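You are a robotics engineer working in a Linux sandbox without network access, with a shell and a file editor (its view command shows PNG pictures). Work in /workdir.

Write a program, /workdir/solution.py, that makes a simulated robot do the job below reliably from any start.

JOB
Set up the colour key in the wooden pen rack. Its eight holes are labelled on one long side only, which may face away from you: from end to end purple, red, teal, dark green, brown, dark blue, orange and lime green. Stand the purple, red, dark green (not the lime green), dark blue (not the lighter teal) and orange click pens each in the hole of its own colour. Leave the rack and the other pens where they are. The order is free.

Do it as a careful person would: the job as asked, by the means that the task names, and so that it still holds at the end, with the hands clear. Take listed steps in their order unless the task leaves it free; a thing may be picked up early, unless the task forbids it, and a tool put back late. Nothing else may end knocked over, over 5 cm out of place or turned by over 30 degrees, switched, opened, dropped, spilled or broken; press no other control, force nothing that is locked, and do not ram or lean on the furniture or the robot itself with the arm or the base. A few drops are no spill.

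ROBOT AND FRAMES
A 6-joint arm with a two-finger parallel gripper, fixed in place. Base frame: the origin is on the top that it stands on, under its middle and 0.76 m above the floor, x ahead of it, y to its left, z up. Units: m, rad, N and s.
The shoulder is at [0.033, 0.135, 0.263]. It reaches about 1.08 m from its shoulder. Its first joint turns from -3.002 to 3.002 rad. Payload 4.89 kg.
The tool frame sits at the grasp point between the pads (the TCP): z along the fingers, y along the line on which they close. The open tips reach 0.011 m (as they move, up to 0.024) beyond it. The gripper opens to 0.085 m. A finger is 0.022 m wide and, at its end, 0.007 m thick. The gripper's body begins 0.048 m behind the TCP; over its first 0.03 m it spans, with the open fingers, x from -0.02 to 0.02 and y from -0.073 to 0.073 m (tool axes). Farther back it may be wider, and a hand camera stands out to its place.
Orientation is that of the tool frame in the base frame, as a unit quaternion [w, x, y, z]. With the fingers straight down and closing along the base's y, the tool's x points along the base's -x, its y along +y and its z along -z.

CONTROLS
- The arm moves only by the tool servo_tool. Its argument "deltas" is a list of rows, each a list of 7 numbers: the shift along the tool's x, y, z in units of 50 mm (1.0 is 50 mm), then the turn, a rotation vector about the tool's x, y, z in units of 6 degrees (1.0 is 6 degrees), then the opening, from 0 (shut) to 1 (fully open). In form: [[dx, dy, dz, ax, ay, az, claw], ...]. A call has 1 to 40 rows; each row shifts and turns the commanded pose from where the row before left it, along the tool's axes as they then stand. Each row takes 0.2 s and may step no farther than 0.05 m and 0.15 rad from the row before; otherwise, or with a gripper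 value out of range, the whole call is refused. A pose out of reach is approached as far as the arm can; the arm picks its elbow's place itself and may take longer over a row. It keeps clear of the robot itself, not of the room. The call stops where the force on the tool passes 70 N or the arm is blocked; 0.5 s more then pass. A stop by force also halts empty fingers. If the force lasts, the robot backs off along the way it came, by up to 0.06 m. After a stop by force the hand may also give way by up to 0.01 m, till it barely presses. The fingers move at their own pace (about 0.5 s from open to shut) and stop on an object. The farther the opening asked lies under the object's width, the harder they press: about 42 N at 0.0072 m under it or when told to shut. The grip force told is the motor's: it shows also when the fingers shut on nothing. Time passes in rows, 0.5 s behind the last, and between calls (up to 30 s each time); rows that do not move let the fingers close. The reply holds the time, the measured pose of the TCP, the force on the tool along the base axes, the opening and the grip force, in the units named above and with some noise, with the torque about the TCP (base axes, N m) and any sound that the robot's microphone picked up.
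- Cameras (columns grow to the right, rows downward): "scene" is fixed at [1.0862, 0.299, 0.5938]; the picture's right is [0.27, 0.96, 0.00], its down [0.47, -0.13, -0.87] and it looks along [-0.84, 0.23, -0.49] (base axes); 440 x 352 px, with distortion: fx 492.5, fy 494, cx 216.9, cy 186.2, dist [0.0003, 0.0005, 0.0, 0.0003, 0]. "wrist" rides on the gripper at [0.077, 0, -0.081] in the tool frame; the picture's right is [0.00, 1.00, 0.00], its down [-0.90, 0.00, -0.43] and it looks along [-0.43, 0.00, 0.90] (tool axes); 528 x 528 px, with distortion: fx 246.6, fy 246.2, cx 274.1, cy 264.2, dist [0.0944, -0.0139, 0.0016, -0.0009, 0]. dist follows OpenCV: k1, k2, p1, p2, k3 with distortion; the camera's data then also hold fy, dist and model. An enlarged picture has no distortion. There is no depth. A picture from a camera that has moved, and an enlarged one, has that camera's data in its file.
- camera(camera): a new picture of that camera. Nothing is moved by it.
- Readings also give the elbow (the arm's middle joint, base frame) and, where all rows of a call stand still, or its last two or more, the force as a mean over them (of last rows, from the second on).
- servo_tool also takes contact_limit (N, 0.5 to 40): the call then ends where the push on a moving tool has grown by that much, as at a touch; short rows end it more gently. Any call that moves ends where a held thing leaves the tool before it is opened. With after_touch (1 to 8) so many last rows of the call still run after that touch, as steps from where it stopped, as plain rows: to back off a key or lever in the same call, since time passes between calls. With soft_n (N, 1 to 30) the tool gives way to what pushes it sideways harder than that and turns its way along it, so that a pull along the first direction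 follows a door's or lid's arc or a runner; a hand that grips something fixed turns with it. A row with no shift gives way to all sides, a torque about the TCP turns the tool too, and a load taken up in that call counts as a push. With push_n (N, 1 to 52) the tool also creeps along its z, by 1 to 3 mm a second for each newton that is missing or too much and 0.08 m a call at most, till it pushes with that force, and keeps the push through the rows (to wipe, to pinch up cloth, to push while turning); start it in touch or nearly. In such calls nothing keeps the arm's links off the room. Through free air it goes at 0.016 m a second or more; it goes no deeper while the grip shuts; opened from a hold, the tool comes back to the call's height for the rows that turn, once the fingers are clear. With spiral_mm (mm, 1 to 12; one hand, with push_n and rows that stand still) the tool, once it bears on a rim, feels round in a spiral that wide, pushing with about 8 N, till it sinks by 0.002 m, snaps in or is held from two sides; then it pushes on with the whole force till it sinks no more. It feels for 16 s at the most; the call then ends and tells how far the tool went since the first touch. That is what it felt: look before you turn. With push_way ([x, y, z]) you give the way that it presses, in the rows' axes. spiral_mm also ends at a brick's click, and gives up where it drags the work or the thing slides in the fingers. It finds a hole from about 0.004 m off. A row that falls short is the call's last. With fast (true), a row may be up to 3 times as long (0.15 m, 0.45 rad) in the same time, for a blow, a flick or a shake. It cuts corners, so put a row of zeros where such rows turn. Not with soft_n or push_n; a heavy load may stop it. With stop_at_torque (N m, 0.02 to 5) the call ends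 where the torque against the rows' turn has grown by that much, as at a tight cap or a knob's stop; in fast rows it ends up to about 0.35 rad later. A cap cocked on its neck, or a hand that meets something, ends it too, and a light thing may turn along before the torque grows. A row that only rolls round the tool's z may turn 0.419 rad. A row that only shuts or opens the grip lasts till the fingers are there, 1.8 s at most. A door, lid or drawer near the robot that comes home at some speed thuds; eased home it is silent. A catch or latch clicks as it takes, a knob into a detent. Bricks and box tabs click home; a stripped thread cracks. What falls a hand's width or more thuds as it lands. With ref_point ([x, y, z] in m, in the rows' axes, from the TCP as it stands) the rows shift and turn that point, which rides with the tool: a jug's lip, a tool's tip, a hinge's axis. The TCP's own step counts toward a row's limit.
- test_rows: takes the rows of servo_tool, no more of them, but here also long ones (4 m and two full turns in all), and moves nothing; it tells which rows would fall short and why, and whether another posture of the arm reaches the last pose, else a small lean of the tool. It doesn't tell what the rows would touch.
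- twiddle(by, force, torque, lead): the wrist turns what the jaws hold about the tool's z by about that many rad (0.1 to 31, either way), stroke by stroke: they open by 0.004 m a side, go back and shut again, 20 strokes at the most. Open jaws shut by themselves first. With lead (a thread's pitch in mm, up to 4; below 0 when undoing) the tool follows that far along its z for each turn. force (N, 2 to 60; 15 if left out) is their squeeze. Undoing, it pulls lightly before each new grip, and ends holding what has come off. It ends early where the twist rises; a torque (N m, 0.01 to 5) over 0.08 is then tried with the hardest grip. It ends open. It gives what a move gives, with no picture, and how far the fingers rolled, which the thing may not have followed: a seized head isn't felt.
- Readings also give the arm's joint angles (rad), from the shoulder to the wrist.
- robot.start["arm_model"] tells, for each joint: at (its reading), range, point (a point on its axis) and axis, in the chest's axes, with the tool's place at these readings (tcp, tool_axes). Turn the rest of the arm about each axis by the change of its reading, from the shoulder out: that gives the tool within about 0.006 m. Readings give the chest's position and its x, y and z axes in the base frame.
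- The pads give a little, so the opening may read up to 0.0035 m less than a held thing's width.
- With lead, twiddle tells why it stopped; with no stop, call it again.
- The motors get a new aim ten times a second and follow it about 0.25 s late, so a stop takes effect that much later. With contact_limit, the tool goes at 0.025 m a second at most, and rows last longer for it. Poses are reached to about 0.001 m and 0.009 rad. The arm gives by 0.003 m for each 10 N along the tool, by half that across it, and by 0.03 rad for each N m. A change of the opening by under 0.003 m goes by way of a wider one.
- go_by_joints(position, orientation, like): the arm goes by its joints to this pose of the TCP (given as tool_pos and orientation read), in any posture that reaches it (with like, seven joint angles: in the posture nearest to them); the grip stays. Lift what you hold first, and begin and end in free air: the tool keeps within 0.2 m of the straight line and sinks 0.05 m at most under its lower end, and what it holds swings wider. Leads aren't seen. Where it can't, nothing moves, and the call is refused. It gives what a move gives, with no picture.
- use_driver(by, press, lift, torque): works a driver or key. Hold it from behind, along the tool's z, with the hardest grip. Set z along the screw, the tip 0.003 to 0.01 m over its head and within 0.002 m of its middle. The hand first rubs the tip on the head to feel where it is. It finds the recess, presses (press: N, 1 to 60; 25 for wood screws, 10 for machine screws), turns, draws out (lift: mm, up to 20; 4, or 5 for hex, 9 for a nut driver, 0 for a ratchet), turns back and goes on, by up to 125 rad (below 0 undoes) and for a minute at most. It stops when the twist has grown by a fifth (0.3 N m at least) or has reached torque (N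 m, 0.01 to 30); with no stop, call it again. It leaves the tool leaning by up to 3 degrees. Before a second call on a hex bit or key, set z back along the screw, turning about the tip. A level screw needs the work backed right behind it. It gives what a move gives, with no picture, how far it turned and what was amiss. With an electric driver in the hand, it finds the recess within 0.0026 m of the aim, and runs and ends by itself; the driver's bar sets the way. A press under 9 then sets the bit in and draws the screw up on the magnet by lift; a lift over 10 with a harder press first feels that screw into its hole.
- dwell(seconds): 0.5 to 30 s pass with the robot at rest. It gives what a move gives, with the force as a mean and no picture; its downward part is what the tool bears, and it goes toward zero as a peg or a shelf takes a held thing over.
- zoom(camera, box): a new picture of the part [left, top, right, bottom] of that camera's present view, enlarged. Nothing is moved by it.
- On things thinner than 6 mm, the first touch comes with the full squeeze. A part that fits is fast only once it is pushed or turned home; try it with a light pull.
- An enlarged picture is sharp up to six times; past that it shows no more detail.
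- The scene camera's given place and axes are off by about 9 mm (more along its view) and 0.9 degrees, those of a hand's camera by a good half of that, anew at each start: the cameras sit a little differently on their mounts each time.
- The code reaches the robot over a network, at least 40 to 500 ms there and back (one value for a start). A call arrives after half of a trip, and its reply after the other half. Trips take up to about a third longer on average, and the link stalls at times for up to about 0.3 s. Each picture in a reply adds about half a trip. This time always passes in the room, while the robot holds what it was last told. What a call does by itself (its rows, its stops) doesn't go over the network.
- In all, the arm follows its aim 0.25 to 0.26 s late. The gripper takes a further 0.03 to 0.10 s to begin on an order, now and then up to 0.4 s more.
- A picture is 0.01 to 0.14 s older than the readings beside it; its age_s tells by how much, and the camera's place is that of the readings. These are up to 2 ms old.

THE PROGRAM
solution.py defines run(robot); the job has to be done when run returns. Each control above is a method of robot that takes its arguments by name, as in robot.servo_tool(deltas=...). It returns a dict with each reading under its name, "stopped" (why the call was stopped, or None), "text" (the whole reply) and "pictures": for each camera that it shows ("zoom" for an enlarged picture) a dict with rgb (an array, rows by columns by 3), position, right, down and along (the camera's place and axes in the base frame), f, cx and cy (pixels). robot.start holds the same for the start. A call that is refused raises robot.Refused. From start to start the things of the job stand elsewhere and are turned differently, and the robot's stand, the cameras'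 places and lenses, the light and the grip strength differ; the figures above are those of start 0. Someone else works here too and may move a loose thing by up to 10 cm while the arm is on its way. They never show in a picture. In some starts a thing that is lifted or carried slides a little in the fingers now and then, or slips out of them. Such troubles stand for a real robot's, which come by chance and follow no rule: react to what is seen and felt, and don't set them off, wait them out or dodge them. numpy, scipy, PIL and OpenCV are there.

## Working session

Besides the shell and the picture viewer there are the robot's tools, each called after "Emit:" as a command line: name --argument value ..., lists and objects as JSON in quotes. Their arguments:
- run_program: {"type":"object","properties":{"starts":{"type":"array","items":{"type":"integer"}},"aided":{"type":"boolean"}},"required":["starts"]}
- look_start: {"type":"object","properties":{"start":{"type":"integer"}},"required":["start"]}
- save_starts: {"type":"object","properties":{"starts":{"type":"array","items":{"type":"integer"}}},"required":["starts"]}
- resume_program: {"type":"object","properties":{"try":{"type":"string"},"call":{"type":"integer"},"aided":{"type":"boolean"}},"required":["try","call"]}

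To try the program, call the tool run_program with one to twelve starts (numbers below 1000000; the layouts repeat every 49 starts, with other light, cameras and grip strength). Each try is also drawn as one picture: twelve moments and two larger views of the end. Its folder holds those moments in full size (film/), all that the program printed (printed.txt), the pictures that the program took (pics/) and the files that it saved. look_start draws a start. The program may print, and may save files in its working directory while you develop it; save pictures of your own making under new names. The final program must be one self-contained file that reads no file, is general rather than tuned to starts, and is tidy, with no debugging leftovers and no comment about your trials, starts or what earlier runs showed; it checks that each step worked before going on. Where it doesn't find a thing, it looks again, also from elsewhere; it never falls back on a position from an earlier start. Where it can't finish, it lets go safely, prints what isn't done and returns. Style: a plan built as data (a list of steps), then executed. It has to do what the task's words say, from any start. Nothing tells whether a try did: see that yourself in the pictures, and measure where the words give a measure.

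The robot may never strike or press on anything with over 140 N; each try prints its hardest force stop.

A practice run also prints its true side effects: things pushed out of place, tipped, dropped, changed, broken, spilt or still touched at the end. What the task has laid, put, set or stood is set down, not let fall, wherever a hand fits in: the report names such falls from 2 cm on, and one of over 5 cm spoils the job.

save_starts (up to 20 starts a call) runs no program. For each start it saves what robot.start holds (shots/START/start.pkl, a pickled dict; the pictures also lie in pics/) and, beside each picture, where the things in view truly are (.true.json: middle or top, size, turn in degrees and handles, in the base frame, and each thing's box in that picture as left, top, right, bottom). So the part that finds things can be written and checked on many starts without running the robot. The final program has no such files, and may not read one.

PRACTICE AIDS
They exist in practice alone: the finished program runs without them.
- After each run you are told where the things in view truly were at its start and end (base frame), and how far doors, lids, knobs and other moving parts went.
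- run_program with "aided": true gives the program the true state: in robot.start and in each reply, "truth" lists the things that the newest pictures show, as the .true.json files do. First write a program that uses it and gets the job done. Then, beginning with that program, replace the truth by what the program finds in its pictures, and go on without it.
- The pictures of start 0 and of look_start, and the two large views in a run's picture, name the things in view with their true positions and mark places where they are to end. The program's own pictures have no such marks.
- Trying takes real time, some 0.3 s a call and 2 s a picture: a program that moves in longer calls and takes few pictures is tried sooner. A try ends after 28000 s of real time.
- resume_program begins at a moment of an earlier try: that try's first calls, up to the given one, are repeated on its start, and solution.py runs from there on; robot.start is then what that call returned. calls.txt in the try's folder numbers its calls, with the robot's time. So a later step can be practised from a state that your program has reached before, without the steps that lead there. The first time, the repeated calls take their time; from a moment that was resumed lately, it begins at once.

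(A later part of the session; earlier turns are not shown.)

Emit:
run_program --starts '[30,31,32,33,34,35,36,37,38,39]'

```text
start 30: the program ran to its end; ended at 396 s after 187 calls; force stops 0; side effects: none; picture: runs/019_start30/film.png
truly, at the start (base frame, m): orange click pen middle [0.323, 0.776, 0.005], turned -151.0 degrees; orange rack hole top [0.161, 0.575, 0.01], turned 90.0 degrees; blue click pen middle [0.205, 0.694, 0.005], turned 132.0 degrees; blue rack hole top [0.161, 0.549, 0.01], turned 90.0 degrees; green click pen middle [0.356, 0.711, 0.005], turned -177.0 degrees; green rack hole top [0.161, 0.497, 0.01], turned 90.0 degrees; red click pen middle [0.356, 0.667, 0.005], turned -166.0 degrees; red rack hole top [0.161, 0.445, 0.01], turned 90.0 degrees; purple click pen middle [0.251, 0.35, 0.005], turned 179.0 degrees; purple rack hole top [0.161, 0.419, 0.01], turned 90.0 degrees; coaster middle [0.319, 0.29, 0.003], turned 90.0 degrees; notepad middle [0.303, 0.145, 0.003], turned 87.0 degrees; purple pen button middle [0.315, 0.349, 0.005], slid to -0.0 (shut 0.0, open 0.008); purple pen clip middle [0.296, 0.35, 0.012], turned to -0.0 degrees (shut 0.0, open 9.0); yellow pencil middle [0.31, 0.035, 0.003], turned -177.0 degrees; eraser middle [0.349, -0.03, 0.006], turned 170.0 degrees
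truly, at the end (base frame, m): orange click pen middle [0.158, 0.578, 0.077], turned -39.0 degrees; orange rack hole top [0.161, 0.575, 0.01], turned 90.0 degrees; blue click pen middle [0.163, 0.547, 0.08], turned 152.0 degrees; blue rack hole top [0.161, 0.549, 0.01], turned 90.0 degrees; green click pen middle [0.164, 0.494, 0.08], turned 126.0 degrees; green rack hole top [0.161, 0.497, 0.01], turned 90.0 degrees; red click pen middle [0.158, 0.447, 0.077], turned 6.0 degrees; red rack hole top [0.161, 0.445, 0.01], turned 90.0 degrees; purple click pen middle [0.165, 0.416, 0.077], turned 139.0 degrees; purple rack hole top [0.161, 0.419, 0.01], turned 90.0 degrees; green pen clip middle [0.173, 0.492, 0.124], turned to -0.0 degrees (shut 0.0, open 9.0); green pen button middle [0.166, 0.491, 0.14], slid to 0.0035 (shut 0.0, open 0.008); blue pen clip middle [0.17, 0.542, 0.124], turned to -0.0 degrees (shut 0.0, open 9.0); blue pen button middle [0.165, 0.546, 0.14], slid to 0.0035 (shut 0.0, open 0.008); red pen clip middle [0.163, 0.446, 0.122], turned to -0.0 degrees (shut 0.0, open 9.0); orange pen clip middle [0.163, 0.58, 0.122], turned to -0.0 degrees (shut 0.0, open 9.0)
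truly, parts that move: purple pen button slides from 0 (shut) to 8 (open) mm: -0 at the start, -0 to -0 on the way, -0 at the end; purple pen clip turns from 0 (shut) to 9 (open) degrees: -0 at the start, -0 to -0 on the way, -0 at the end; red pen clip turns from 0 (shut) to 9 (open) degrees: -0 at the start, -0 to -0 on the way, -0 at the end; red pen button slides from 0 (shut) to 8 (open) mm: -0 at the start, -0 to -0 on the way, -0 at the end; green pen clip turns from 0 (shut) to 9 (open) degrees: -0 at the start, -0 to -0 on the way, -0 at the end; blue pen clip turns from 0 (shut) to 9 (open) degrees: -0 at the start, -0 to -0 on the way, -0 at the end; blue pen button slides from 0 (shut) to 8 (open) mm: 3.5 at the start, 3.5 to 3.5 on the way, 3.5 at the end; green pen button slides from 0 (shut) to 8 (open) mm: 3.5 at the start, 3.5 to 3.5 on the way, 3.5 at the end
All five pens stand in their holes.

start 31: the program ran to its end; ended at 375 s after 163 calls; force stops 0; side effects: none; picture: runs/019_start31/film.png
truly, at the start (base frame, m): orange click pen middle [0.368, 0.529, 0.005], turned 150.0 degrees; orange rack hole top [0.162, 0.575, 0.01], turned 90.0 degrees; blue click pen middle [0.383, 0.553, 0.005], turned -16.0 degrees; blue rack hole top [0.162, 0.549, 0.01], turned 90.0 degrees; green click pen middle [0.288, 0.689, 0.005], turned -133.0 degrees; green rack hole top [0.162, 0.497, 0.01], turned 90.0 degrees; red click pen middle [0.354, 0.417, 0.005], turned 179.0 degrees; red rack hole top [0.163, 0.445, 0.01], turned 90.0 degrees; purple click pen middle [0.225, 0.458, 0.005], turned -89.0 degrees; purple rack hole top [0.163, 0.419, 0.01], turned 90.0 degrees; pen tin lid middle [0.001, 0.54, 0.026], turned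 to -0.0 degrees (shut 0.0, open 115.0); lime green pen clip middle [0.16, 0.72, 0.012], turned to -0.0 degrees (shut 0.0, open 9.0); ruler middle [0.088, 0.55, 0.002], turned 89.0 degrees; pen tin middle [0.0, 0.54, 0.012], turned 90.0 degrees; pen rack middle [0.162, 0.51, 0.029], turned 90.0 degrees; lime green click pen middle [0.16, 0.765, 0.005], turned 90.0 degrees
truly, at the end (base frame, m): orange click pen middle [0.16, 0.572, 0.077], turned 50.0 degrees; orange rack hole top [0.162, 0.575, 0.01], turned 90.0 degrees; blue click pen middle [0.16, 0.552, 0.08], turned -41.0 degrees; blue rack hole top [0.162, 0.549, 0.01], turned 90.0 degrees; green click pen middle [0.162, 0.5, 0.08], turned -84.0 degrees; green rack hole top [0.163, 0.497, 0.01], turned 90.0 degrees; red click pen middle [0.16, 0.443, 0.077], turned 34.0 degrees; red rack hole top [0.163, 0.445, 0.01], turned 90.0 degrees; purple click pen middle [0.161, 0.419, 0.077], turned -180.0 degrees; purple rack hole top [0.163, 0.419, 0.01], turned 90.0 degrees; green pen clip middle [0.169, 0.501, 0.124], turned to -0.0 degrees (shut 0.0, open 9.0); green pen button middle [0.162, 0.502, 0.14], slid to 0.0035 (shut 0.0, open 0.008); blue pen clip middle [0.163, 0.558, 0.124], turned to -0.0 degrees (shut 0.0, open 9.0); blue pen button middle [0.156, 0.555, 0.14], slid to 0.0035 (shut 0.0, open 0.008); orange pen clip middle [0.165, 0.57, 0.122], turned to -0.0 degrees (shut 0.0, open 9.0); red pen clip middle [0.166, 0.443, 0.122], turned to -0.0 degrees (shut 0.0, open 9.0)
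truly, parts that move: pen tin lid turns from 0 (shut) to 115 (open) degrees: -0 at the start, -0 to -0 on the way, -0 at the end; lime green pen clip turns from 0 (shut) to 9 (open) degrees: -0 at the start, -0 to -0 on the way, -0 at the end; blue pen clip turns from 0 (shut) to 9 (open) degrees: -0 at the start, -0 to -0 on the way, -0 at the end; orange pen clip turns from 0 (shut) to 9 (open) degrees: -0 at the start, -0 to -0 on the way, -0 at the end; orange pen button slides from 0 (shut) to 8 (open) mm: -0 at the start, -0 to -0 on the way, -0 at the end; purple pen clip turns from 0 (shut) to 9 (open) degrees: -0 at the start, -0 to -0 on the way, -0 at the end; red pen clip turns from 0 (shut) to 9 (open) degrees: -0 at the start, -0 to -0 on the way, -0 at the end; purple pen button slides from 0 (shut) to 8 (open) mm: -0 at the start, -0 to -0 on the way, -0 at the end
All five pens stand in their holes.

start 32: the program ran to its end; ended at 403 s after 200 calls; force stops 0; side effects: none; picture: runs/019_start32/film.png
truly, at the start (base frame, m): orange click pen middle [0.376, 0.617, 0.005], turned -108.0 degrees; orange rack hole top [0.161, 0.575, 0.01], turned 90.0 degrees; blue click pen middle [0.371, 0.358, 0.005], turned -4.0 degrees; blue rack hole top [0.161, 0.549, 0.01], turned 90.0 degrees; green click pen middle [0.229, 0.694, 0.005], turned 98.0 degrees; green rack hole top [0.161, 0.497, 0.01], turned 90.0 degrees; red click pen middle [0.28, 0.482, 0.005], turned 8.0 degrees; red rack hole top [0.161, 0.445, 0.01], turned 90.0 degrees; purple click pen middle [0.334, 0.38, 0.005], turned -180.0 degrees; purple rack hole top [0.161, 0.419, 0.01], turned 90.0 degrees; purple pen button middle [0.398, 0.38, 0.005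], slid to -0.0 (shut 0.0, open 0.008); purple pen clip middle [0.379, 0.38, 0.012], turned to -0.0 degrees (shut 0.0, open 9.0); coaster middle [0.319, 0.29, 0.003], turned 90.0 degrees; left table drawer middle [0.469, 0.27, -0.09], slid to 0.0 (shut 0.0, open 0.3); notepad middle [0.303, 0.145, 0.003], turned 87.0 degrees; yellow pencil middle [0.31, 0.035, 0.003], turned -177.0 degrees
truly, at the end (base frame, m): orange click pen middle [0.164, 0.572, 0.077], turned 144.0 degrees; orange rack hole top [0.161, 0.575, 0.01], turned 90.0 degrees; blue click pen middle [0.163, 0.547, 0.08], turned 130.0 degrees; blue rack hole top [0.161, 0.549, 0.01], turned 90.0 degrees; green click pen middle [0.163, 0.495, 0.08], turned 114.0 degrees; green rack hole top [0.161, 0.497, 0.01], turned 90.0 degrees; red click pen middle [0.164, 0.445, 0.077], turned 169.0 degrees; red rack hole top [0.161, 0.445, 0.01], turned 90.0 degrees; purple click pen middle [0.163, 0.417, 0.077], turned 110.0 degrees; purple rack hole top [0.161, 0.419, 0.01], turned 90.0 degrees; green pen clip middle [0.172, 0.493, 0.124], turned to -0.0 degrees (shut 0.0, open 9.0); blue pen clip middle [0.171, 0.544, 0.124], turned to -0.0 degrees (shut 0.0, open 9.0); green pen button middle [0.164, 0.492, 0.14], slid to 0.0035 (shut 0.0, open 0.008); blue pen button middle [0.164, 0.546, 0.14], slid to 0.0035 (shut 0.0, open 0.008); orange pen button middle [0.169, 0.569, 0.141], slid to -0.0 (shut 0.0, open 0.008); orange pen clip middle [0.175, 0.57, 0.121], turned to -0.0 degrees (shut 0.0, open 9.0)
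truly, parts that move: purple pen button slides from 0 (shut) to 8 (open) mm: -0 at the start, -0 to -0 on the way, -0 at the end; purple pen clip turns from 0 (shut) to 9 (open) degrees: -0 at the start, -0 to -0 on the way, -0 at the end; left table drawer slides from 0 (shut) to 300 (open) mm: 0 at the start, 0 to 0 on the way, 0 at the end; orange pen clip turns from 0 (shut) to 9 (open) degrees: -0 at the start, -0 to -0 on the way, -0 at the end; green pen clip turns from 0 (shut) to 9 (open) degrees: -0 at the start, -0 to -0 on the way, -0 at the end; lime green pen clip turns from 0 (shut) to 9 (open) degrees: -0 at the start, -0 to -0 on the way, -0 at the end; red pen clip turns from 0 (shut) to 9 (open) degrees: -0 at the start, -0 to -0 on the way, -0 at the end; red pen button slides from 0 (shut) to 8 (open) mm: -0 at the start, -0 to -0 on the way, -0 at the end
All five pens stand in their holes.

start 33: the program ran to its end; ended at 429 s after 197 calls; force stops 0; side effects: pen lime was pushed out of place; picture: runs/019_start33/film.png
truly, at the start (base frame, m): orange click pen middle [0.381, 0.546, 0.005], turned -46.0 degrees; orange rack hole top [0.162, 0.575, 0.01], turned 90.0 degrees; blue click pen middle [0.252, 0.565, 0.005], turned -82.0 degrees; blue rack hole top [0.162, 0.549, 0.01], turned 90.0 degrees; green click pen middle [0.192, 0.715, 0.005], turned -41.0 degrees; green rack hole top [0.162, 0.497, 0.01], turned 90.0 degrees; red click pen middle [0.299, 0.562, 0.005], turned -95.0 degrees; red rack hole top [0.163, 0.445, 0.01], turned 90.0 degrees; purple click pen middle [0.398, 0.419, 0.005], turned -123.0 degrees; purple rack hole top [0.163, 0.419, 0.01], turned 90.0 degrees; pen rack middle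 [0.162, 0.51, 0.029], turned 90.0 degrees; pen tin lid middle [0.001, 0.54, 0.026], turned to -0.0 degrees (shut 0.0, open 115.0); ruler middle [0.088, 0.55, 0.002], turned 89.0 degrees; pen tin middle [0.0, 0.54, 0.012], turned 90.0 degrees; blue pen clip middle [0.246, 0.609, 0.012], turned to -0.0 degrees (shut 0.0, open 9.0); dial middle [-0.06, 0.31, 0.048], turned to 0.0 degrees (shut 0.0, open 355.0)
truly, at the end (base frame, m): orange click pen middle [0.167, 0.577, 0.077], turned -160.0 degrees; orange rack hole top [0.162, 0.575, 0.01], turned 90.0 degrees; blue click pen middle [0.16, 0.552, 0.08], turned -63.0 degrees; blue rack hole top [0.163, 0.549, 0.01], turned 90.0 degrees; green click pen middle [0.165, 0.494, 0.08], turned 122.0 degrees; green rack hole top [0.163, 0.497, 0.01], turned 90.0 degrees; red click pen middle [0.165, 0.443, 0.077], turned 180.0 degrees; red rack hole top [0.163, 0.445, 0.01], turned 90.0 degrees; purple click pen middle [0.165, 0.416, 0.077], turned 102.0 degrees; purple rack hole top [0.163, 0.419, 0.01], turned 90.0 degrees; green pen clip middle [0.173, 0.493, 0.124], turned to -0.0 degrees (shut 0.0, open 9.0); green pen button middle [0.166, 0.492, 0.14], slid to 0.0035 (shut 0.0, open 0.008); orange pen button middle [0.174, 0.58, 0.14], slid to -0.0 (shut 0.0, open 0.008); orange pen clip middle [0.179, 0.579, 0.12], turned to -0.0 degrees (shut 0.0, open 9.0); red pen clip middle [0.174, 0.443, 0.122], turned to -0.0 degrees (shut 0.0, open 9.0); blue pen clip middle [0.165, 0.553, 0.125], turned to -0.0 degrees (shut 0.0, open 9.0)
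truly, parts that move: pen tin lid turns from 0 (shut) to 115 (open) degrees: -0 at the start, -0 to -0 on the way, -0 at the end; blue pen clip turns from 0 (shut) to 9 (open) degrees: -0 at the start, -0 to -0 on the way, -0 at the end; dial turns from 0 (shut) to 355 (open) degrees: 0 at the start, 0 to 0 on the way, 0 at the end; orange pen clip turns from 0 (shut) to 9 (open) degrees: -0 at the start, -0 to -0 on the way, -0 at the end; red pen clip turns from 0 (shut) to 9 (open) degrees: -0 at the start, -0 to -0 on the way, -0 at the end; purple pen clip turns from 0 (shut) to 9 (open) degrees: -0 at the start, -0 to -0 on the way, -0 at the end; lime green pen button slides from 0 (shut) to 8 (open) mm: -0 at the start, -0 to -0 on the way, -0 at the end; purple pen button slides from 0 (shut) to 8 (open) mm: -0 at the start, -0 to -0 on the way, -0 at the end
All five pens stand in their holes.

start 34: the program ran to its end; ended at 422 s after 174 calls; force stops 0; side effects: none; picture: runs/019_start34/film.png
truly, at the start (base frame, m): orange click pen middle [0.284, 0.707, 0.005], turned 121.0 degrees; orange rack hole top [0.162, 0.575, 0.01], turned 90.0 degrees; blue click pen middle [0.35, 0.427, 0.005], turned -179.0 degrees; blue rack hole top [0.162, 0.549, 0.01], turned 90.0 degrees; green click pen middle [0.357, 0.828, 0.005], turned -170.0 degrees; green rack hole top [0.162, 0.497, 0.01], turned 90.0 degrees; red click pen middle [0.309, 0.509, 0.005], turned 33.0 degrees; red rack hole top [0.163, 0.445, 0.01], turned 90.0 degrees; purple click pen middle [0.431, 0.344, 0.005], turned -114.0 degrees; purple rack hole top [0.163, 0.419, 0.01], turned 90.0 degrees; pen tin lid middle [0.001, 0.54, 0.026], turned to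 -0.0 degrees (shut 0.0, open 115.0); pen tin middle [0.0, 0.54, 0.012], turned 90.0 degrees; ruler middle [0.088, 0.55, 0.002], turned 89.0 degrees; reading plan sheet middle [-0.06, 0.75, 0.0], its own corners [[0.038, 0.667, 0.0], [0.051, 0.815, 0.001], [-0.158, 0.833, 0.0], [-0.171, 0.685, 0.0]], 100% lying open; pen rack middle [0.162, 0.51, 0.029], turned 90.0 degrees; dial middle [-0.06, 0.31, 0.048], turned to 0.0 degrees (shut 0.0, open 355.0)
truly, at the end (base frame, m): orange click pen middle [0.16, 0.577, 0.077], turned -24.0 degrees; orange rack hole top [0.162, 0.575, 0.01], turned 90.0 degrees; blue click pen middle [0.165, 0.546, 0.08], turned 118.0 degrees; blue rack hole top [0.162, 0.549, 0.01], turned 90.0 degrees; green click pen middle [0.165, 0.494, 0.08], turned 125.0 degrees; green rack hole top [0.162, 0.497, 0.01], turned 90.0 degrees; red click pen middle [0.16, 0.446, 0.077], turned -2.0 degrees; red rack hole top [0.163, 0.445, 0.01], turned 90.0 degrees; purple click pen middle [0.162, 0.417, 0.077], turned 123.0 degrees; purple rack hole top [0.163, 0.419, 0.01], turned 90.0 degrees; green pen clip middle [0.174, 0.492, 0.124], turned to -0.0 degrees (shut 0.0, open 9.0); blue pen clip middle [0.173, 0.54, 0.124], turned to -0.0 degrees (shut 0.0, open 9.0); green pen button middle [0.168, 0.49, 0.14], slid to 0.0035 (shut 0.0, open 0.008); blue pen button middle [0.167, 0.542, 0.14], slid to 0.0035 (shut 0.0, open 0.008); red pen clip middle [0.166, 0.446, 0.122], turned to -0.0 degrees (shut 0.0, open 9.0); orange pen clip middle [0.165, 0.579, 0.122], turned to -0.0 degrees (shut 0.0, open 9.0)
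truly, parts that move: pen tin lid turns from 0 (shut) to 115 (open) degrees: -0 at the start, -0 to -0 on the way, -0 at the end; dial turns from 0 (shut) to 355 (open) degrees: 0 at the start, 0 to 0 on the way, 0 at the end; red pen clip turns from 0 (shut) to 9 (open) degrees: -0 at the start, -0 to -0 on the way, -0 at the end; orange pen clip turns from 0 (shut) to 9 (open) degrees: -0 at the start, -0 to -0 on the way, -0 at the end; blue pen clip turns from 0 (shut) to 9 (open) degrees: -0 at the start, -0 to -0 on the way, -0 at the end; purple pen clip turns from 0 (shut) to 9 (open) degrees: -0 at the start, -0 to -0 on the way, -0 at the end; lime green pen button slides from 0 (shut) to 8 (open) mm: -0 at the start, -0 to -0 on the way, -0 at the end; red pen button slides from 0 (shut) to 8 (open) mm: -0 at the start, -0 to -0 on the way, -0 at the end
All five pens stand in their holes.

start 35: the program ran to its end; ended at 387 s after 181 calls; force stops 0; side effects: none; picture: runs/019_start35/film.png
truly, at the start (base frame, m): orange click pen middle [0.295, 0.59, 0.005], turned 85.0 degrees; orange rack hole top [0.162, 0.575, 0.01], turned 90.0 degrees; blue click pen middle [0.339, 0.618, 0.005], turned 104.0 degrees; blue rack hole top [0.162, 0.549, 0.01], turned 90.0 degrees; green click pen middle [0.362, 0.784, 0.005], turned -111.0 degrees; green rack hole top [0.162, 0.497, 0.01], turned 90.0 degrees; red click pen middle [0.225, 0.359, 0.005], turned -9.0 degrees; red rack hole top [0.163, 0.445, 0.01], turned 90.0 degrees; purple click pen middle [0.4, 0.51, 0.005], turned -7.0 degrees; purple rack hole top [0.163, 0.419, 0.01], turned 90.0 degrees; purple pen clip middle [0.356, 0.515, 0.012], turned to -0.0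 degrees (shut 0.0, open 9.0); purple pen button middle [0.337, 0.518, 0.005], slid to -0.0 (shut 0.0, open 0.008); blue pen clip middle [0.35, 0.575, 0.012], turned to -0.0 degrees (shut 0.0, open 9.0); blue pen button middle [0.353, 0.56, 0.005], slid to 0.0035 (shut 0.0, open 0.008); orange pen clip middle [0.291, 0.545, 0.012], turned to -0.0 degrees (shut 0.0, open 9.0); orange pen button middle [0.29, 0.526, 0.005], slid to -0.0 (shut 0.0, open 0.008)
truly, at the end (base frame, m): orange click pen middle [0.165, 0.574, 0.077], turned -162.0 degrees; orange rack hole top [0.162, 0.575, 0.01], turned 90.0 degrees; blue click pen middle [0.165, 0.552, 0.08], turned -145.0 degrees; blue rack hole top [0.162, 0.549, 0.01], turned 90.0 degrees; green click pen middle [0.163, 0.5, 0.08], turned -94.0 degrees; green rack hole top [0.162, 0.497, 0.01], turned 90.0 degrees; red click pen middle [0.162, 0.448, 0.077], turned -74.0 degrees; red rack hole top [0.162, 0.445, 0.01], turned 90.0 degrees; purple click pen middle [0.16, 0.421, 0.077], turned -26.0 degrees; purple rack hole top [0.163, 0.419, 0.01], turned 90.0 degrees; green pen clip middle [0.171, 0.503, 0.124], turned to -0.0 degrees (shut 0.0, open 9.0); blue pen clip middle [0.175, 0.551, 0.124], turned to -0.0 degrees (shut 0.0, open 9.0); blue pen button middle [0.169, 0.554, 0.14], slid to 0.0035 (shut 0.0, open 0.008); green pen button middle [0.163, 0.504, 0.14], slid to 0.0035 (shut 0.0, open 0.008); orange pen clip middle [0.174, 0.575, 0.121], turned to -0.0 degrees (shut 0.0, open 9.0); orange pen button middle [0.168, 0.575, 0.141], slid to -0.0 (shut 0.0, open 0.008)
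truly, parts that move: purple pen clip turns from 0 (shut) to 9 (open) degrees: -0 at the start, -0 to -0 on the way, -0 at the end; purple pen button slides from 0 (shut) to 8 (open) mm: -0 at the start, -0 to -0 on the way, -0 at the end; blue pen clip turns from 0 (shut) to 9 (open) degrees: -0 at the start, -0 to -0 on the way, -0 at the end; blue pen button slides from 0 (shut) to 8 (open) mm: 3.5 at the start, 3.5 to 3.5 on the way, 3.5 at the end; orange pen clip turns from 0 (shut) to 9 (open) degrees: -0 at the start, -0 to -0 on the way, -0 at the end; orange pen button slides from 0 (shut) to 8 (open) mm: -0 at the start, -0 to -0 on the way, -0 at the end; green pen clip turns from 0 (shut) to 9 (open) degrees: -0 at the start, -0 to -0 on the way, -0 at the end; lime green pen clip turns from 0 (shut) to 9 (open) degrees: -0 at the start, -0 to -0 on the way, -0 at the end
All five pens stand in their holes.

start 36: the program ran to its end; ended at 378 s after 163 calls; force stops 0; side effects: none; picture: runs/019_start36/film.png
truly, at the start (base frame, m): orange click pen middle [0.431, 0.743, 0.005], turned -35.0 degrees; orange rack hole top [0.162, 0.575, 0.01], turned 90.0 degrees; blue click pen middle [0.339, 0.641, 0.005], turned 94.0 degrees; blue rack hole top [0.162, 0.549, 0.01], turned 90.0 degrees; green click pen middle [0.31, 0.701, 0.005], turned 77.0 degrees; green rack hole top [0.162, 0.497, 0.01], turned 90.0 degrees; red click pen middle [0.431, 0.353, 0.005], turned 90.0 degrees; red rack hole top [0.163, 0.445, 0.01], turned 90.0 degrees; purple click pen middle [0.397, 0.517, 0.005], turned 63.0 degrees; purple rack hole top [0.163, 0.419, 0.01], turned 90.0 degrees; red pen clip middle [0.431, 0.308, 0.012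], turned to -0.0 degrees (shut 0.0, open 9.0); red pen button middle [0.431, 0.289, 0.005], slid to -0.0 (shut 0.0, open 0.008); purple pen clip middle [0.377, 0.477, 0.012], turned to -0.0 degrees (shut 0.0, open 9.0); coaster middle [0.32, 0.29, 0.003], turned 90.0 degrees; purple pen button middle [0.368, 0.46, 0.005], slid to -0.0 (shut 0.0, open 0.008); notepad middle [0.305, 0.145, 0.003], turned 87.0 degrees
truly, at the end (base frame, m): orange click pen middle [0.165, 0.573, 0.077], turned 160.0 degrees; orange rack hole top [0.162, 0.575, 0.01], turned 90.0 degrees; blue click pen middle [0.163, 0.546, 0.08], turned 89.0 degrees; blue rack hole top [0.162, 0.549, 0.01], turned 90.0 degrees; green click pen middle [0.165, 0.496, 0.08], turned 161.0 degrees; green rack hole top [0.162, 0.497, 0.01], turned 90.0 degrees; red click pen middle [0.166, 0.442, 0.077], turned 146.0 degrees; red rack hole top [0.163, 0.445, 0.01], turned 90.0 degrees; purple click pen middle [0.164, 0.419, 0.077], turned 144.0 degrees; purple rack hole top [0.163, 0.419, 0.01], turned 90.0 degrees; green pen clip middle [0.174, 0.496, 0.124], turned to -0.0 degrees (shut 0.0, open 9.0); green pen button middle [0.167, 0.495, 0.14], slid to 0.0035 (shut 0.0, open 0.008); blue pen clip middle [0.168, 0.539, 0.124], turned to -0.0 degrees (shut 0.0, open 9.0); blue pen button middle [0.163, 0.543, 0.14], slid to 0.0035 (shut 0.0, open 0.008); orange pen clip middle [0.174, 0.572, 0.121], turned to -0.0 degrees (shut 0.0, open 9.0); orange pen button middle [0.167, 0.572, 0.141], slid to -0.0 (shut 0.0, open 0.008)
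truly, parts that move: red pen clip turns from 0 (shut) to 9 (open) degrees: -0 at the start, -0 to -0 on the way, -0 at the end; red pen button slides from 0 (shut) to 8 (open) mm: -0 at the start, -0 to -0 on the way, -0 at the end; purple pen clip turns from 0 (shut) to 9 (open) degrees: -0 at the start, -0 to -0 on the way, -0 at the end; purple pen button slides from 0 (shut) to 8 (open) mm: -0 at the start, -0 to -0 on the way, -0 at the end; blue pen clip turns from 0 (shut) to 9 (open) degrees: -0 at the start, -0 to -0 on the way, -0 at the end; blue pen button slides from 0 (shut) to 8 (open) mm: 3.5 at the start, 3.5 to 3.5 on the way, 3.5 at the end; green pen clip turns from 0 (shut) to 9 (open) degrees: -0 at the start, -0 to -0 on the way, -0 at the end; green pen button slides from 0 (shut) to 8 (open) mm: 3.5 at the start, 3.5 to 3.5 on the way, 3.5 at the end
All five pens stand in their holes.

start 37: the program ran to its end; ended at 393 s after 177 calls; force stops 0; side effects: none; picture: runs/019_start37/film.png
truly, at the start (base frame, m): orange click pen middle [0.263, 0.756, 0.005], turned -6.0 degrees; orange rack hole top [0.162, 0.575, 0.01], turned 90.0 degrees; blue click pen middle [0.386, 0.577, 0.005], turned 103.0 degrees; blue rack hole top [0.162, 0.549, 0.01], turned 90.0 degrees; green click pen middle [0.337, 0.836, 0.005], turned -173.0 degrees; green rack hole top [0.162, 0.497, 0.01], turned 90.0 degrees; red click pen middle [0.3, 0.562, 0.005], turned -107.0 degrees; red rack hole top [0.163, 0.445, 0.01], turned 90.0 degrees; purple click pen middle [0.421, 0.388, 0.005], turned -99.0 degrees; purple rack hole top [0.163, 0.419, 0.01], turned 90.0 degrees; coaster middle [0.32, 0.29, 0.003], turned 90.0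 degrees; purple pen clip middle [0.428, 0.432, 0.012], turned to -0.0 degrees (shut 0.0, open 9.0); purple pen button middle [0.431, 0.451, 0.005], slid to -0.0 (shut 0.0, open 0.008); blue pen button middle [0.399, 0.518, 0.005], slid to 0.0035 (shut 0.0, open 0.008); blue pen clip middle [0.396, 0.533, 0.012], turned to -0.0 degrees (shut 0.0, open 9.0); pen rack middle [0.162, 0.51, 0.029], turned 90.0 degrees
truly, at the end (base frame, m): orange click pen middle [0.166, 0.578, 0.077], turned -149.0 degrees; orange rack hole top [0.162, 0.575, 0.01], turned 90.0 degrees; blue click pen middle [0.165, 0.547, 0.08], turned 144.0 degrees; blue rack hole top [0.162, 0.549, 0.01], turned 90.0 degrees; green click pen middle [0.166, 0.494, 0.079], turned 140.0 degrees; green rack hole top [0.162, 0.497, 0.01], turned 90.0 degrees; red click pen middle [0.165, 0.445, 0.077], turned 178.0 degrees; red rack hole top [0.162, 0.445, 0.01], turned 90.0 degrees; purple click pen middle [0.166, 0.417, 0.077], turned 162.0 degrees; purple rack hole top [0.163, 0.419, 0.01], turned 90.0 degrees; green pen clip middle [0.177, 0.488, 0.123], turned to -0.0 degrees (shut 0.0, open 9.0); green pen button middle [0.172, 0.489, 0.139], slid to 0.0035 (shut 0.0, open 0.008); blue pen clip middle [0.175, 0.542, 0.124], turned to -0.0 degrees (shut 0.0, open 9.0); blue pen button middle [0.169, 0.544, 0.14], slid to 0.0035 (shut 0.0, open 0.008); orange pen clip middle [0.177, 0.58, 0.121], turned to -0.0 degrees (shut 0.0, open 9.0); orange pen button middle [0.172, 0.581, 0.14], slid to -0.0 (shut 0.0, open 0.008)
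truly, parts that move: purple pen clip turns from 0 (shut) to 9 (open) degrees: -0 at the start, -0 to -0 on the way, -0 at the end; purple pen button slides from 0 (shut) to 8 (open) mm: -0 at the start, -0 to -0 on the way, -0 at the end; blue pen button slides from 0 (shut) to 8 (open) mm: 3.5 at the start, 3.5 to 3.5 on the way, 3.5 at the end; blue pen clip turns from 0 (shut) to 9 (open) degrees: -0 at the start, -0 to -0 on the way, -0 at the end; red pen clip turns from 0 (shut) to 9 (open) degrees: -0 at the start, -0 to -0 on the way, -0 at the end; red pen button slides from 0 (shut) to 8 (open) mm: -0 at the start, -0 to -0 on the way, -0 at the end; orange pen clip turns from 0 (shut) to 9 (open) degrees: -0 at the start, -0 to -0 on the way, -0 at the end; lime green pen clip turns from 0 (shut) to 9 (open) degrees: -0 at the start, -0 to -0 on the way, -0 at the end
All five pens stand in their holes.

start 38: the program ran to its end; ended at 395 s after 184 calls; force stops 0; side effects: none; picture: runs/019_start38/film.png
truly, at the start (base frame, m): orange click pen middle [0.372, 0.624, 0.005], turned -1.0 degrees; orange rack hole top [0.162, 0.575, 0.01], turned 90.0 degrees; blue click pen middle [0.393, 0.648, 0.005], turned -167.0 degrees; blue rack hole top [0.162, 0.549, 0.01], turned 90.0 degrees; green click pen middle [0.326, 0.813, 0.005], turned 134.0 degrees; green rack hole top [0.162, 0.497, 0.01], turned 90.0 degrees; red click pen middle [0.365, 0.398, 0.005], turned -147.0 degrees; red rack hole top [0.163, 0.445, 0.01], turned 90.0 degrees; purple click pen middle [0.369, 0.542, 0.005], turned -160.0 degrees; purple rack hole top [0.163, 0.419, 0.01], turned 90.0 degrees; red pen clip middle [0.403, 0.422, 0.012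], turned to -0.0 degrees (shut 0.0, open 9.0); red pen button middle [0.419, 0.432, 0.005], slid to -0.0 (shut 0.0, open 0.008); purple pen clip middle [0.411, 0.557, 0.012], turned to -0.0 degrees (shut 0.0, open 9.0); purple pen button middle [0.429, 0.563, 0.005], slid to -0.0 (shut 0.0, open 0.008); orange pen clip middle [0.328, 0.625, 0.012], turned to -0.0 degrees (shut 0.0, open 9.0); coaster middle [0.32, 0.29, 0.003], turned 90.0 degrees
truly, at the end (base frame, m): orange click pen middle [0.16, 0.578, 0.077], turned -71.0 degrees; orange rack hole top [0.162, 0.575, 0.01], turned 90.0 degrees; blue click pen middle [0.159, 0.547, 0.08], turned 34.0 degrees; blue rack hole top [0.162, 0.549, 0.01], turned 90.0 degrees; green click pen middle [0.165, 0.5, 0.08], turned -131.0 degrees; green rack hole top [0.162, 0.497, 0.01], turned 90.0 degrees; red click pen middle [0.16, 0.442, 0.077], turned 45.0 degrees; red rack hole top [0.162, 0.445, 0.01], turned 90.0 degrees; purple click pen middle [0.165, 0.417, 0.077], turned 129.0 degrees; purple rack hole top [0.162, 0.419, 0.01], turned 90.0 degrees; green pen button middle [0.168, 0.503, 0.14], slid to 0.0035 (shut 0.0, open 0.008); green pen clip middle [0.175, 0.503, 0.124], turned to -0.0 degrees (shut 0.0, open 9.0); blue pen button middle [0.156, 0.545, 0.14], slid to 0.0035 (shut 0.0, open 0.008); blue pen clip middle [0.165, 0.545, 0.125], turned to -0.0 degrees (shut 0.0, open 9.0); orange pen button middle [0.159, 0.581, 0.141], slid to -0.0 (shut 0.0, open 0.008); red pen button middle [0.157, 0.439, 0.141], slid to -0.0 (shut 0.0, open 0.008)
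truly, parts that move: red pen clip turns from 0 (shut) to 9 (open) degrees: -0 at the start, -0 to -0 on the way, -0 at the end; red pen button slides from 0 (shut) to 8 (open) mm: -0 at the start, -0 to -0 on the way, -0 at the end; purple pen clip turns from 0 (shut) to 9 (open) degrees: -0 at the start, -0 to -0 on the way, -0 at the end; purple pen button slides from 0 (shut) to 8 (open) mm: -0 at the start, -0 to -0 on the way, -0 at the end; orange pen clip turns from 0 (shut) to 9 (open) degrees: -0 at the start, -0 to -0 on the way, -0 at the end; orange pen button slides from 0 (shut) to 8 (open) mm: -0 at the start, -0 to -0 on the way, -0 at the end; green pen clip turns from 0 (shut) to 9 (open) degrees: -0 at the start, -0 to -0 on the way, -0 at the end; lime green pen clip turns from 0 (shut) to 9 (open) degrees: -0 at the start, -0 to -0 on the way, -0 at the end
All five pens stand in their holes.

start 39: the program ran to its end; ended at 429 s after 172 calls; force stops 0; side effects: none; picture: runs/019_start39/film.png
truly, at the start (base frame, m): orange click pen middle [0.343, 0.556, 0.005], turned 24.0 degrees; orange rack hole top [0.161, 0.575, 0.01], turned 90.0 degrees; blue click pen middle [0.27, 0.718, 0.005], turned -91.0 degrees; blue rack hole top [0.161, 0.549, 0.01], turned 90.0 degrees; green click pen middle [0.375, 0.705, 0.005], turned 57.0 degrees; green rack hole top [0.161, 0.497, 0.01], turned 90.0 degrees; red click pen middle [0.308, 0.449, 0.005], turned 142.0 degrees; red rack hole top [0.161, 0.445, 0.01], turned 90.0 degrees; purple click pen middle [0.334, 0.38, 0.005], turned -180.0 degrees; purple rack hole top [0.161, 0.419, 0.01], turned 90.0 degrees; purple pen button middle [0.398, 0.38, 0.005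], slid to -0.0 (shut 0.0, open 0.008); purple pen clip middle [0.379, 0.38, 0.012], turned to -0.0 degrees (shut 0.0, open 9.0); coaster middle [0.319, 0.29, 0.003], turned 90.0 degrees; red pen button middle [0.358, 0.409, 0.005], slid to -0.0 (shut 0.0, open 0.008); red pen clip middle [0.343, 0.421, 0.012], turned to -0.0 degrees (shut 0.0, open 9.0); notepad middle [0.303, 0.145, 0.003], turned 87.0 degrees
truly, at the end (base frame, m): orange click pen middle [0.159, 0.577, 0.077], turned -35.0 degrees; orange rack hole top [0.161, 0.575, 0.01], turned 90.0 degrees; blue click pen middle [0.164, 0.546, 0.08], turned 109.0 degrees; blue rack hole top [0.161, 0.549, 0.01], turned 90.0 degrees; green click pen middle [0.164, 0.493, 0.08], turned 103.0 degrees; green rack hole top [0.161, 0.497, 0.01], turned 90.0 degrees; red click pen middle [0.163, 0.445, 0.077], turned 179.0 degrees; red rack hole top [0.161, 0.445, 0.01], turned 90.0 degrees; purple click pen middle [0.163, 0.417, 0.077], turned 111.0 degrees; purple rack hole top [0.161, 0.419, 0.01], turned 90.0 degrees; green pen clip middle [0.172, 0.49, 0.124], turned to -0.0 degrees (shut 0.0, open 9.0); green pen button middle [0.165, 0.488, 0.14], slid to 0.0035 (shut 0.0, open 0.008); blue pen clip middle [0.17, 0.538, 0.124], turned to -0.0 degrees (shut 0.0, open 9.0); blue pen button middle [0.165, 0.541, 0.14], slid to 0.0035 (shut 0.0, open 0.008); red pen clip middle [0.172, 0.445, 0.122], turned to -0.0 degrees (shut 0.0, open 9.0); red pen button middle [0.165, 0.445, 0.141], slid to -0.0 (shut 0.0, open 0.008)
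truly, parts that move: purple pen button slides from 0 (shut) to 8 (open) mm: -0 at the start, -0 to -0 on the way, -0 at the end; purple pen clip turns from 0 (shut) to 9 (open) degrees: -0 at the start, -0 to -0 on the way, -0 at the end; red pen button slides from 0 (shut) to 8 (open) mm: -0 at the start, -0 to -0 on the way, -0 at the end; red pen clip turns from 0 (shut) to 9 (open) degrees: -0 at the start, -0 to -0 on the way, -0 at the end; orange pen clip turns from 0 (shut) to 9 (open) degrees: -0 at the start, -0 to -0 on the way, -0 at the end; green pen clip turns from 0 (shut) to 9 (open) degrees: -0 at the start, -0 to -0 on the way, -0 at the end; orange pen button slides from 0 (shut) to 8 (open) mm: -0 at the start, -0 to -0 on the way, -0 at the end; green pen button slides from 0 (shut) to 8 (open) mm: 3.5 at the start, 3.5 to 3.5 on the way, 3.5 at the end
All five pens stand in their holes.
```

View /workdir/runs/019_start33/film.png

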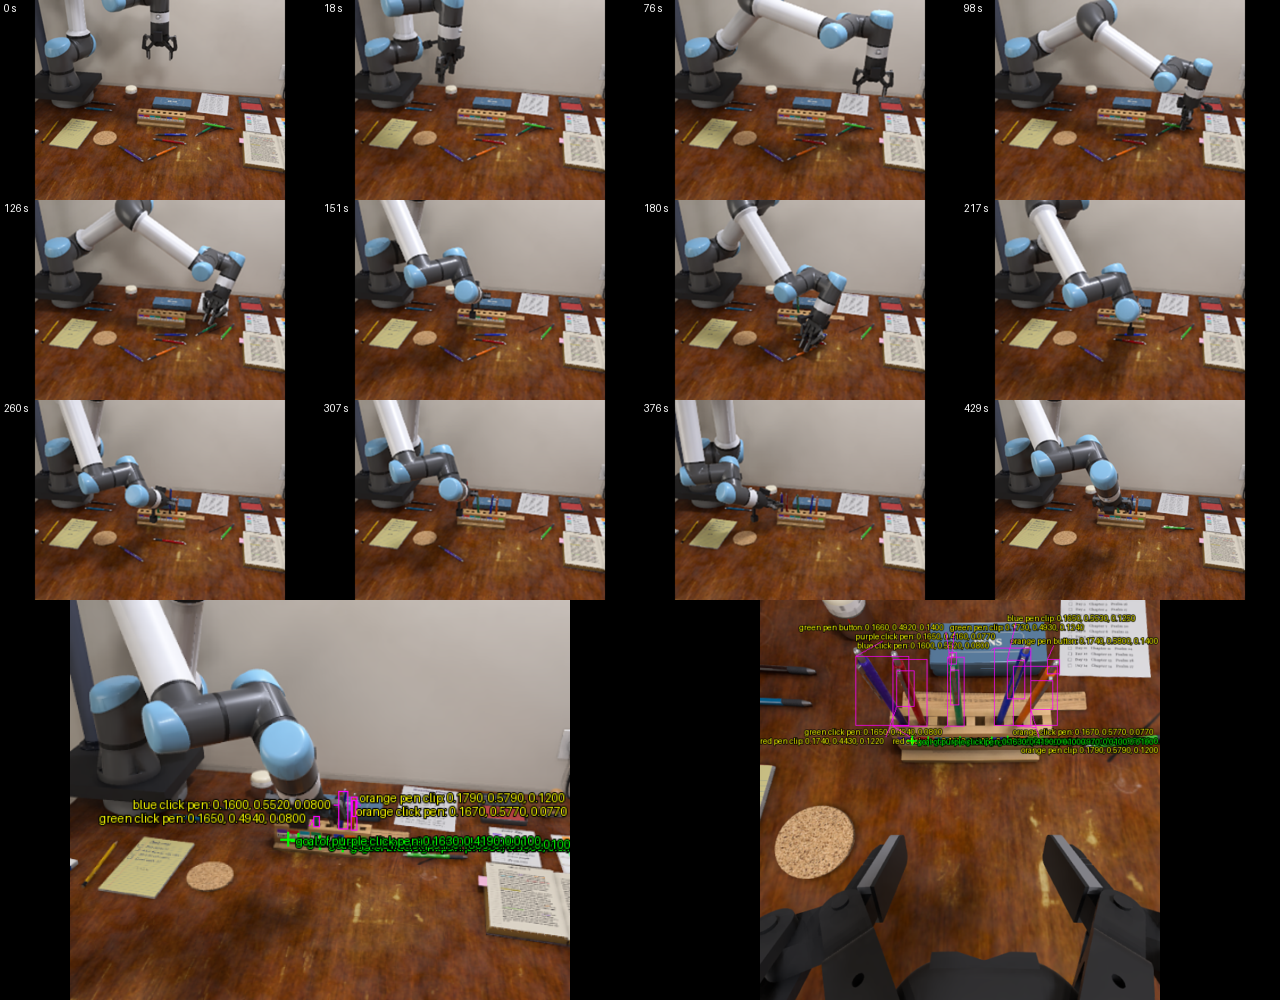

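```bash
cd /workdir && ls runs/019_start33 runs/019_start33/pics | head -150 && cat runs/019_start33/calls.txt | cut -c1-170 | head -210
```

```text
runs/019_start33:
calls.txt
film
film.png
pics
printed.txt
solution.py

runs/019_start33/pics:
000_scene.json
000_scene.png
000_wrist.json
000_wrist.png
002_zoom.json
002_zoom.png
004_zoom.json
004_zoom.png
007_zoom.json
007_zoom.png
008_zoom.json
008_zoom.png
011_zoom.json
011_zoom.png
012_zoom.json
012_zoom.png
015_zoom.json
015_zoom.png
017_zoom.json
017_zoom.png
020_zoom.json
020_zoom.png
023_zoom.json
023_zoom.png
025_zoom.json
025_zoom.png
028_zoom.json
028_zoom.png
034_zoom.json
034_zoom.png
046_zoom.json
046_zoom.png
053_zoom.json
053_zoom.png
060_zoom.json
060_zoom.png
062_zoom.json
062_zoom.png
065_zoom.json
065_zoom.png
075_zoom.json
075_zoom.png
079_zoom.json
079_zoom.png
083_zoom.json
083_zoom.png
092_zoom.json
092_zoom.png
094_zoom.json
094_zoom.png
097_zoom.json
097_zoom.png
110_zoom.json
110_zoom.png
113_zoom.json
113_zoom.png
119_zoom.json
119_zoom.png
125_zoom.json
125_zoom.png
127_zoom.json
127_zoom.png
131_zoom.json
131_zoom.png
140_zoom.json
140_zoom.png
144_zoom.json
144_zoom.png
148_zoom.json
148_zoom.png
156_zoom.json
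156_zoom.png
158_zoom.json
158_zoom.png
163_zoom.json
163_zoom.png
173_zoom.json
173_zoom.png
177_zoom.json
177_zoom.png
182_zoom.json
182_zoom.png
189_zoom.json
189_zoom.png
191_zoom.json
191_zoom.png
197_zoom.json
197_zoom.png
206_zoom.json
206_zoom.png
210_zoom.json
210_zoom.png
216_zoom.json
216_zoom.png
227_zoom.json
227_zoom.png
229_zoom.json
229_zoom.png
1 4.9 s servo_tool
2 5.1 s zoom
3 5.3 s zoom
4 10.3 s servo_tool
5 10.4 s zoom
6 10.7 s zoom
7 18.1 s servo_tool
8 18.3 s zoom
9 18.5 s zoom
10 24.3 s servo_tool
11 24.5 s zoom
12 28.4 s servo_tool
13 28.6 s zoom
14 65.7 s servo_tool
15 65.9 s zoom
16 75.9 s servo_tool
17 76.1 s zoom
18 79.2 s servo_tool
19 79.4 s zoom
20 82.8 s servo_tool
21 82.9 s zoom
22 87.3 s servo_tool
23 92.0 s servo_tool
24 93.6 s servo_tool
25 95.1 s servo_tool
26 95.2 s zoom
27 96.8 s servo_tool
28 98.5 s servo_tool
29 100.0 s servo_tool
30 104.6 s servo_tool
31 107.7 s servo_tool
32 109.1 s servo_tool
33 117.2 s servo_tool
34 119.1 s servo_tool
35 119.3 s zoom
36 123.4 s servo_tool
37 125.6 s servo_tool
38 127.3 s servo_tool
39 128.8 s servo_tool
40 130.2 s servo_tool
41 130.4 s zoom
42 132.0 s servo_tool
43 134.2 s servo_tool
44 135.7 s servo_tool
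45 142.2 s servo_tool
46 142.4 s zoom
47 144.8 s servo_tool
48 144.9 s zoom
49 147.3 s servo_tool
50 148.7 s servo_tool
51 148.9 s zoom
52 150.8 s servo_tool
53 152.1 s servo_tool
54 153.3 s servo_tool
55 154.9 s servo_tool
56 158.2 s servo_tool
57 159.7 s servo_tool
58 161.8 s servo_tool
59 161.9 s zoom
60 167.9 s servo_tool
61 169.6 s servo_tool
62 169.8 s zoom
63 174.1 s servo_tool
64 176.3 s servo_tool
65 178.1 s servo_tool
66 178.3 s zoom
67 179.9 s servo_tool
68 181.4 s servo_tool
69 182.8 s servo_tool
70 184.8 s servo_tool
71 186.3 s servo_tool
72 192.7 s servo_tool
73 192.8 s zoom
74 195.2 s servo_tool
75 195.3 s zoom
76 197.6 s servo_tool
77 199.0 s servo_tool
78 199.3 s zoom
79 201.1 s servo_tool
80 202.6 s servo_tool
81 204.1 s servo_tool
82 205.5 s servo_tool
83 206.8 s servo_tool
84 208.0 s servo_tool
85 209.5 s servo_tool
86 213.0 s servo_tool
87 214.5 s servo_tool
88 216.6 s servo_tool
89 216.7 s zoom
90 223.9 s servo_tool
91 225.6 s servo_tool
92 225.8 s zoom
93 229.1 s servo_tool
94 231.4 s servo_tool
95 233.1 s servo_tool
96 234.5 s servo_tool
97 234.7 s zoom
98 236.3 s servo_tool
99 238.4 s servo_tool
100 239.9 s servo_tool
101 246.7 s servo_tool
102 246.9 s zoom
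103 249.2 s servo_tool
104 249.4 s zoom
105 251.7 s servo_tool
106 253.2 s servo_tool
107 254.6 s servo_tool
108 254.8 s zoom
109 256.6 s servo_tool
110 257.7 s servo_tool
111 258.9 s servo_tool
112 260.4 s servo_tool
113 263.6 s servo_tool
114 265.1 s servo_tool
115 267.1 s servo_tool
116 267.3 s zoom
117 274.1 s servo_tool
118 275.8 s servo_tool
119 275.9 s zoom
120 279.1 s servo_tool
121 281.3 s servo_tool
122 283.0 s servo_tool
123 283.2 s zoom
124 284.8 s servo_tool
125 286.3 s servo_tool
126 287.7 s servo_tool
127 289.8 s servo_tool
128 291.2 s servo_tool
129 299.2 s servo_tool
130 299.3 s zoom
131 301.5 s servo_tool
132 301.7 s zoom
133 303.9 s servo_tool
134 305.4 s servo_tool
135 306.8 s servo_tool
136 307.0 s zoom
137 308.7 s servo_tool
138 310.2 s servo_tool
139 311.7 s servo_tool
140 312.9 s servo_tool
141 314.2 s servo_tool
142 315.6 s servo_tool
143 318.9 s servo_tool
144 320.3 s servo_tool
145 322.4 s servo_tool
146 322.6 s zoom
147 330.8 s servo_tool
148 332.4 s servo_tool
149 332.6 s zoom
150 335.5 s servo_tool
151 337.7 s servo_tool
152 339.4 s servo_tool
153 340.8 s servo_tool
154 341.0 s zoom
155 342.6 s servo_tool
156 344.1 s servo_tool
157 346.1 s servo_tool
158 347.6 s servo_tool
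159 355.1 s servo_tool
160 355.3 s zoom
161 357.7 s servo_tool
162 357.9 s zoom
163 360.2 s servo_tool
164 361.7 s servo_tool
165 363.2 s servo_tool
166 364.6 s servo_tool
167 366.1 s servo_tool
168 366.3 s zoom
169 368.2 s servo_tool
170 369.5 s servo_tool
171 370.8 s servo_tool
172 372.2 s servo_tool
173 375.7 s servo_tool
174 377.1 s servo_tool
175 379.2 s servo_tool
176 379.4 s zoom
177 388.2 s servo_tool
178 389.7 s servo_tool
179 391.3 s servo_tool
180 391.5 s zoom
181 394.3 s servo_tool
182 397.3 s servo_tool
183 399.0 s servo_tool
184 400.5 s servo_tool
185 400.6 s zoom
186 402.2 s servo_tool
187 403.7 s servo_tool
188 405.7 s servo_tool
189 407.2 s servo_tool
190 411.4 s servo_tool
191 414.6 s servo_tool
192 415.9 s servo_tool
193 420.1 s servo_tool
194 422.0 s servo_tool
195 422.1 s zoom
196 428.9 s servo_tool
197 429.1 s zoom
```

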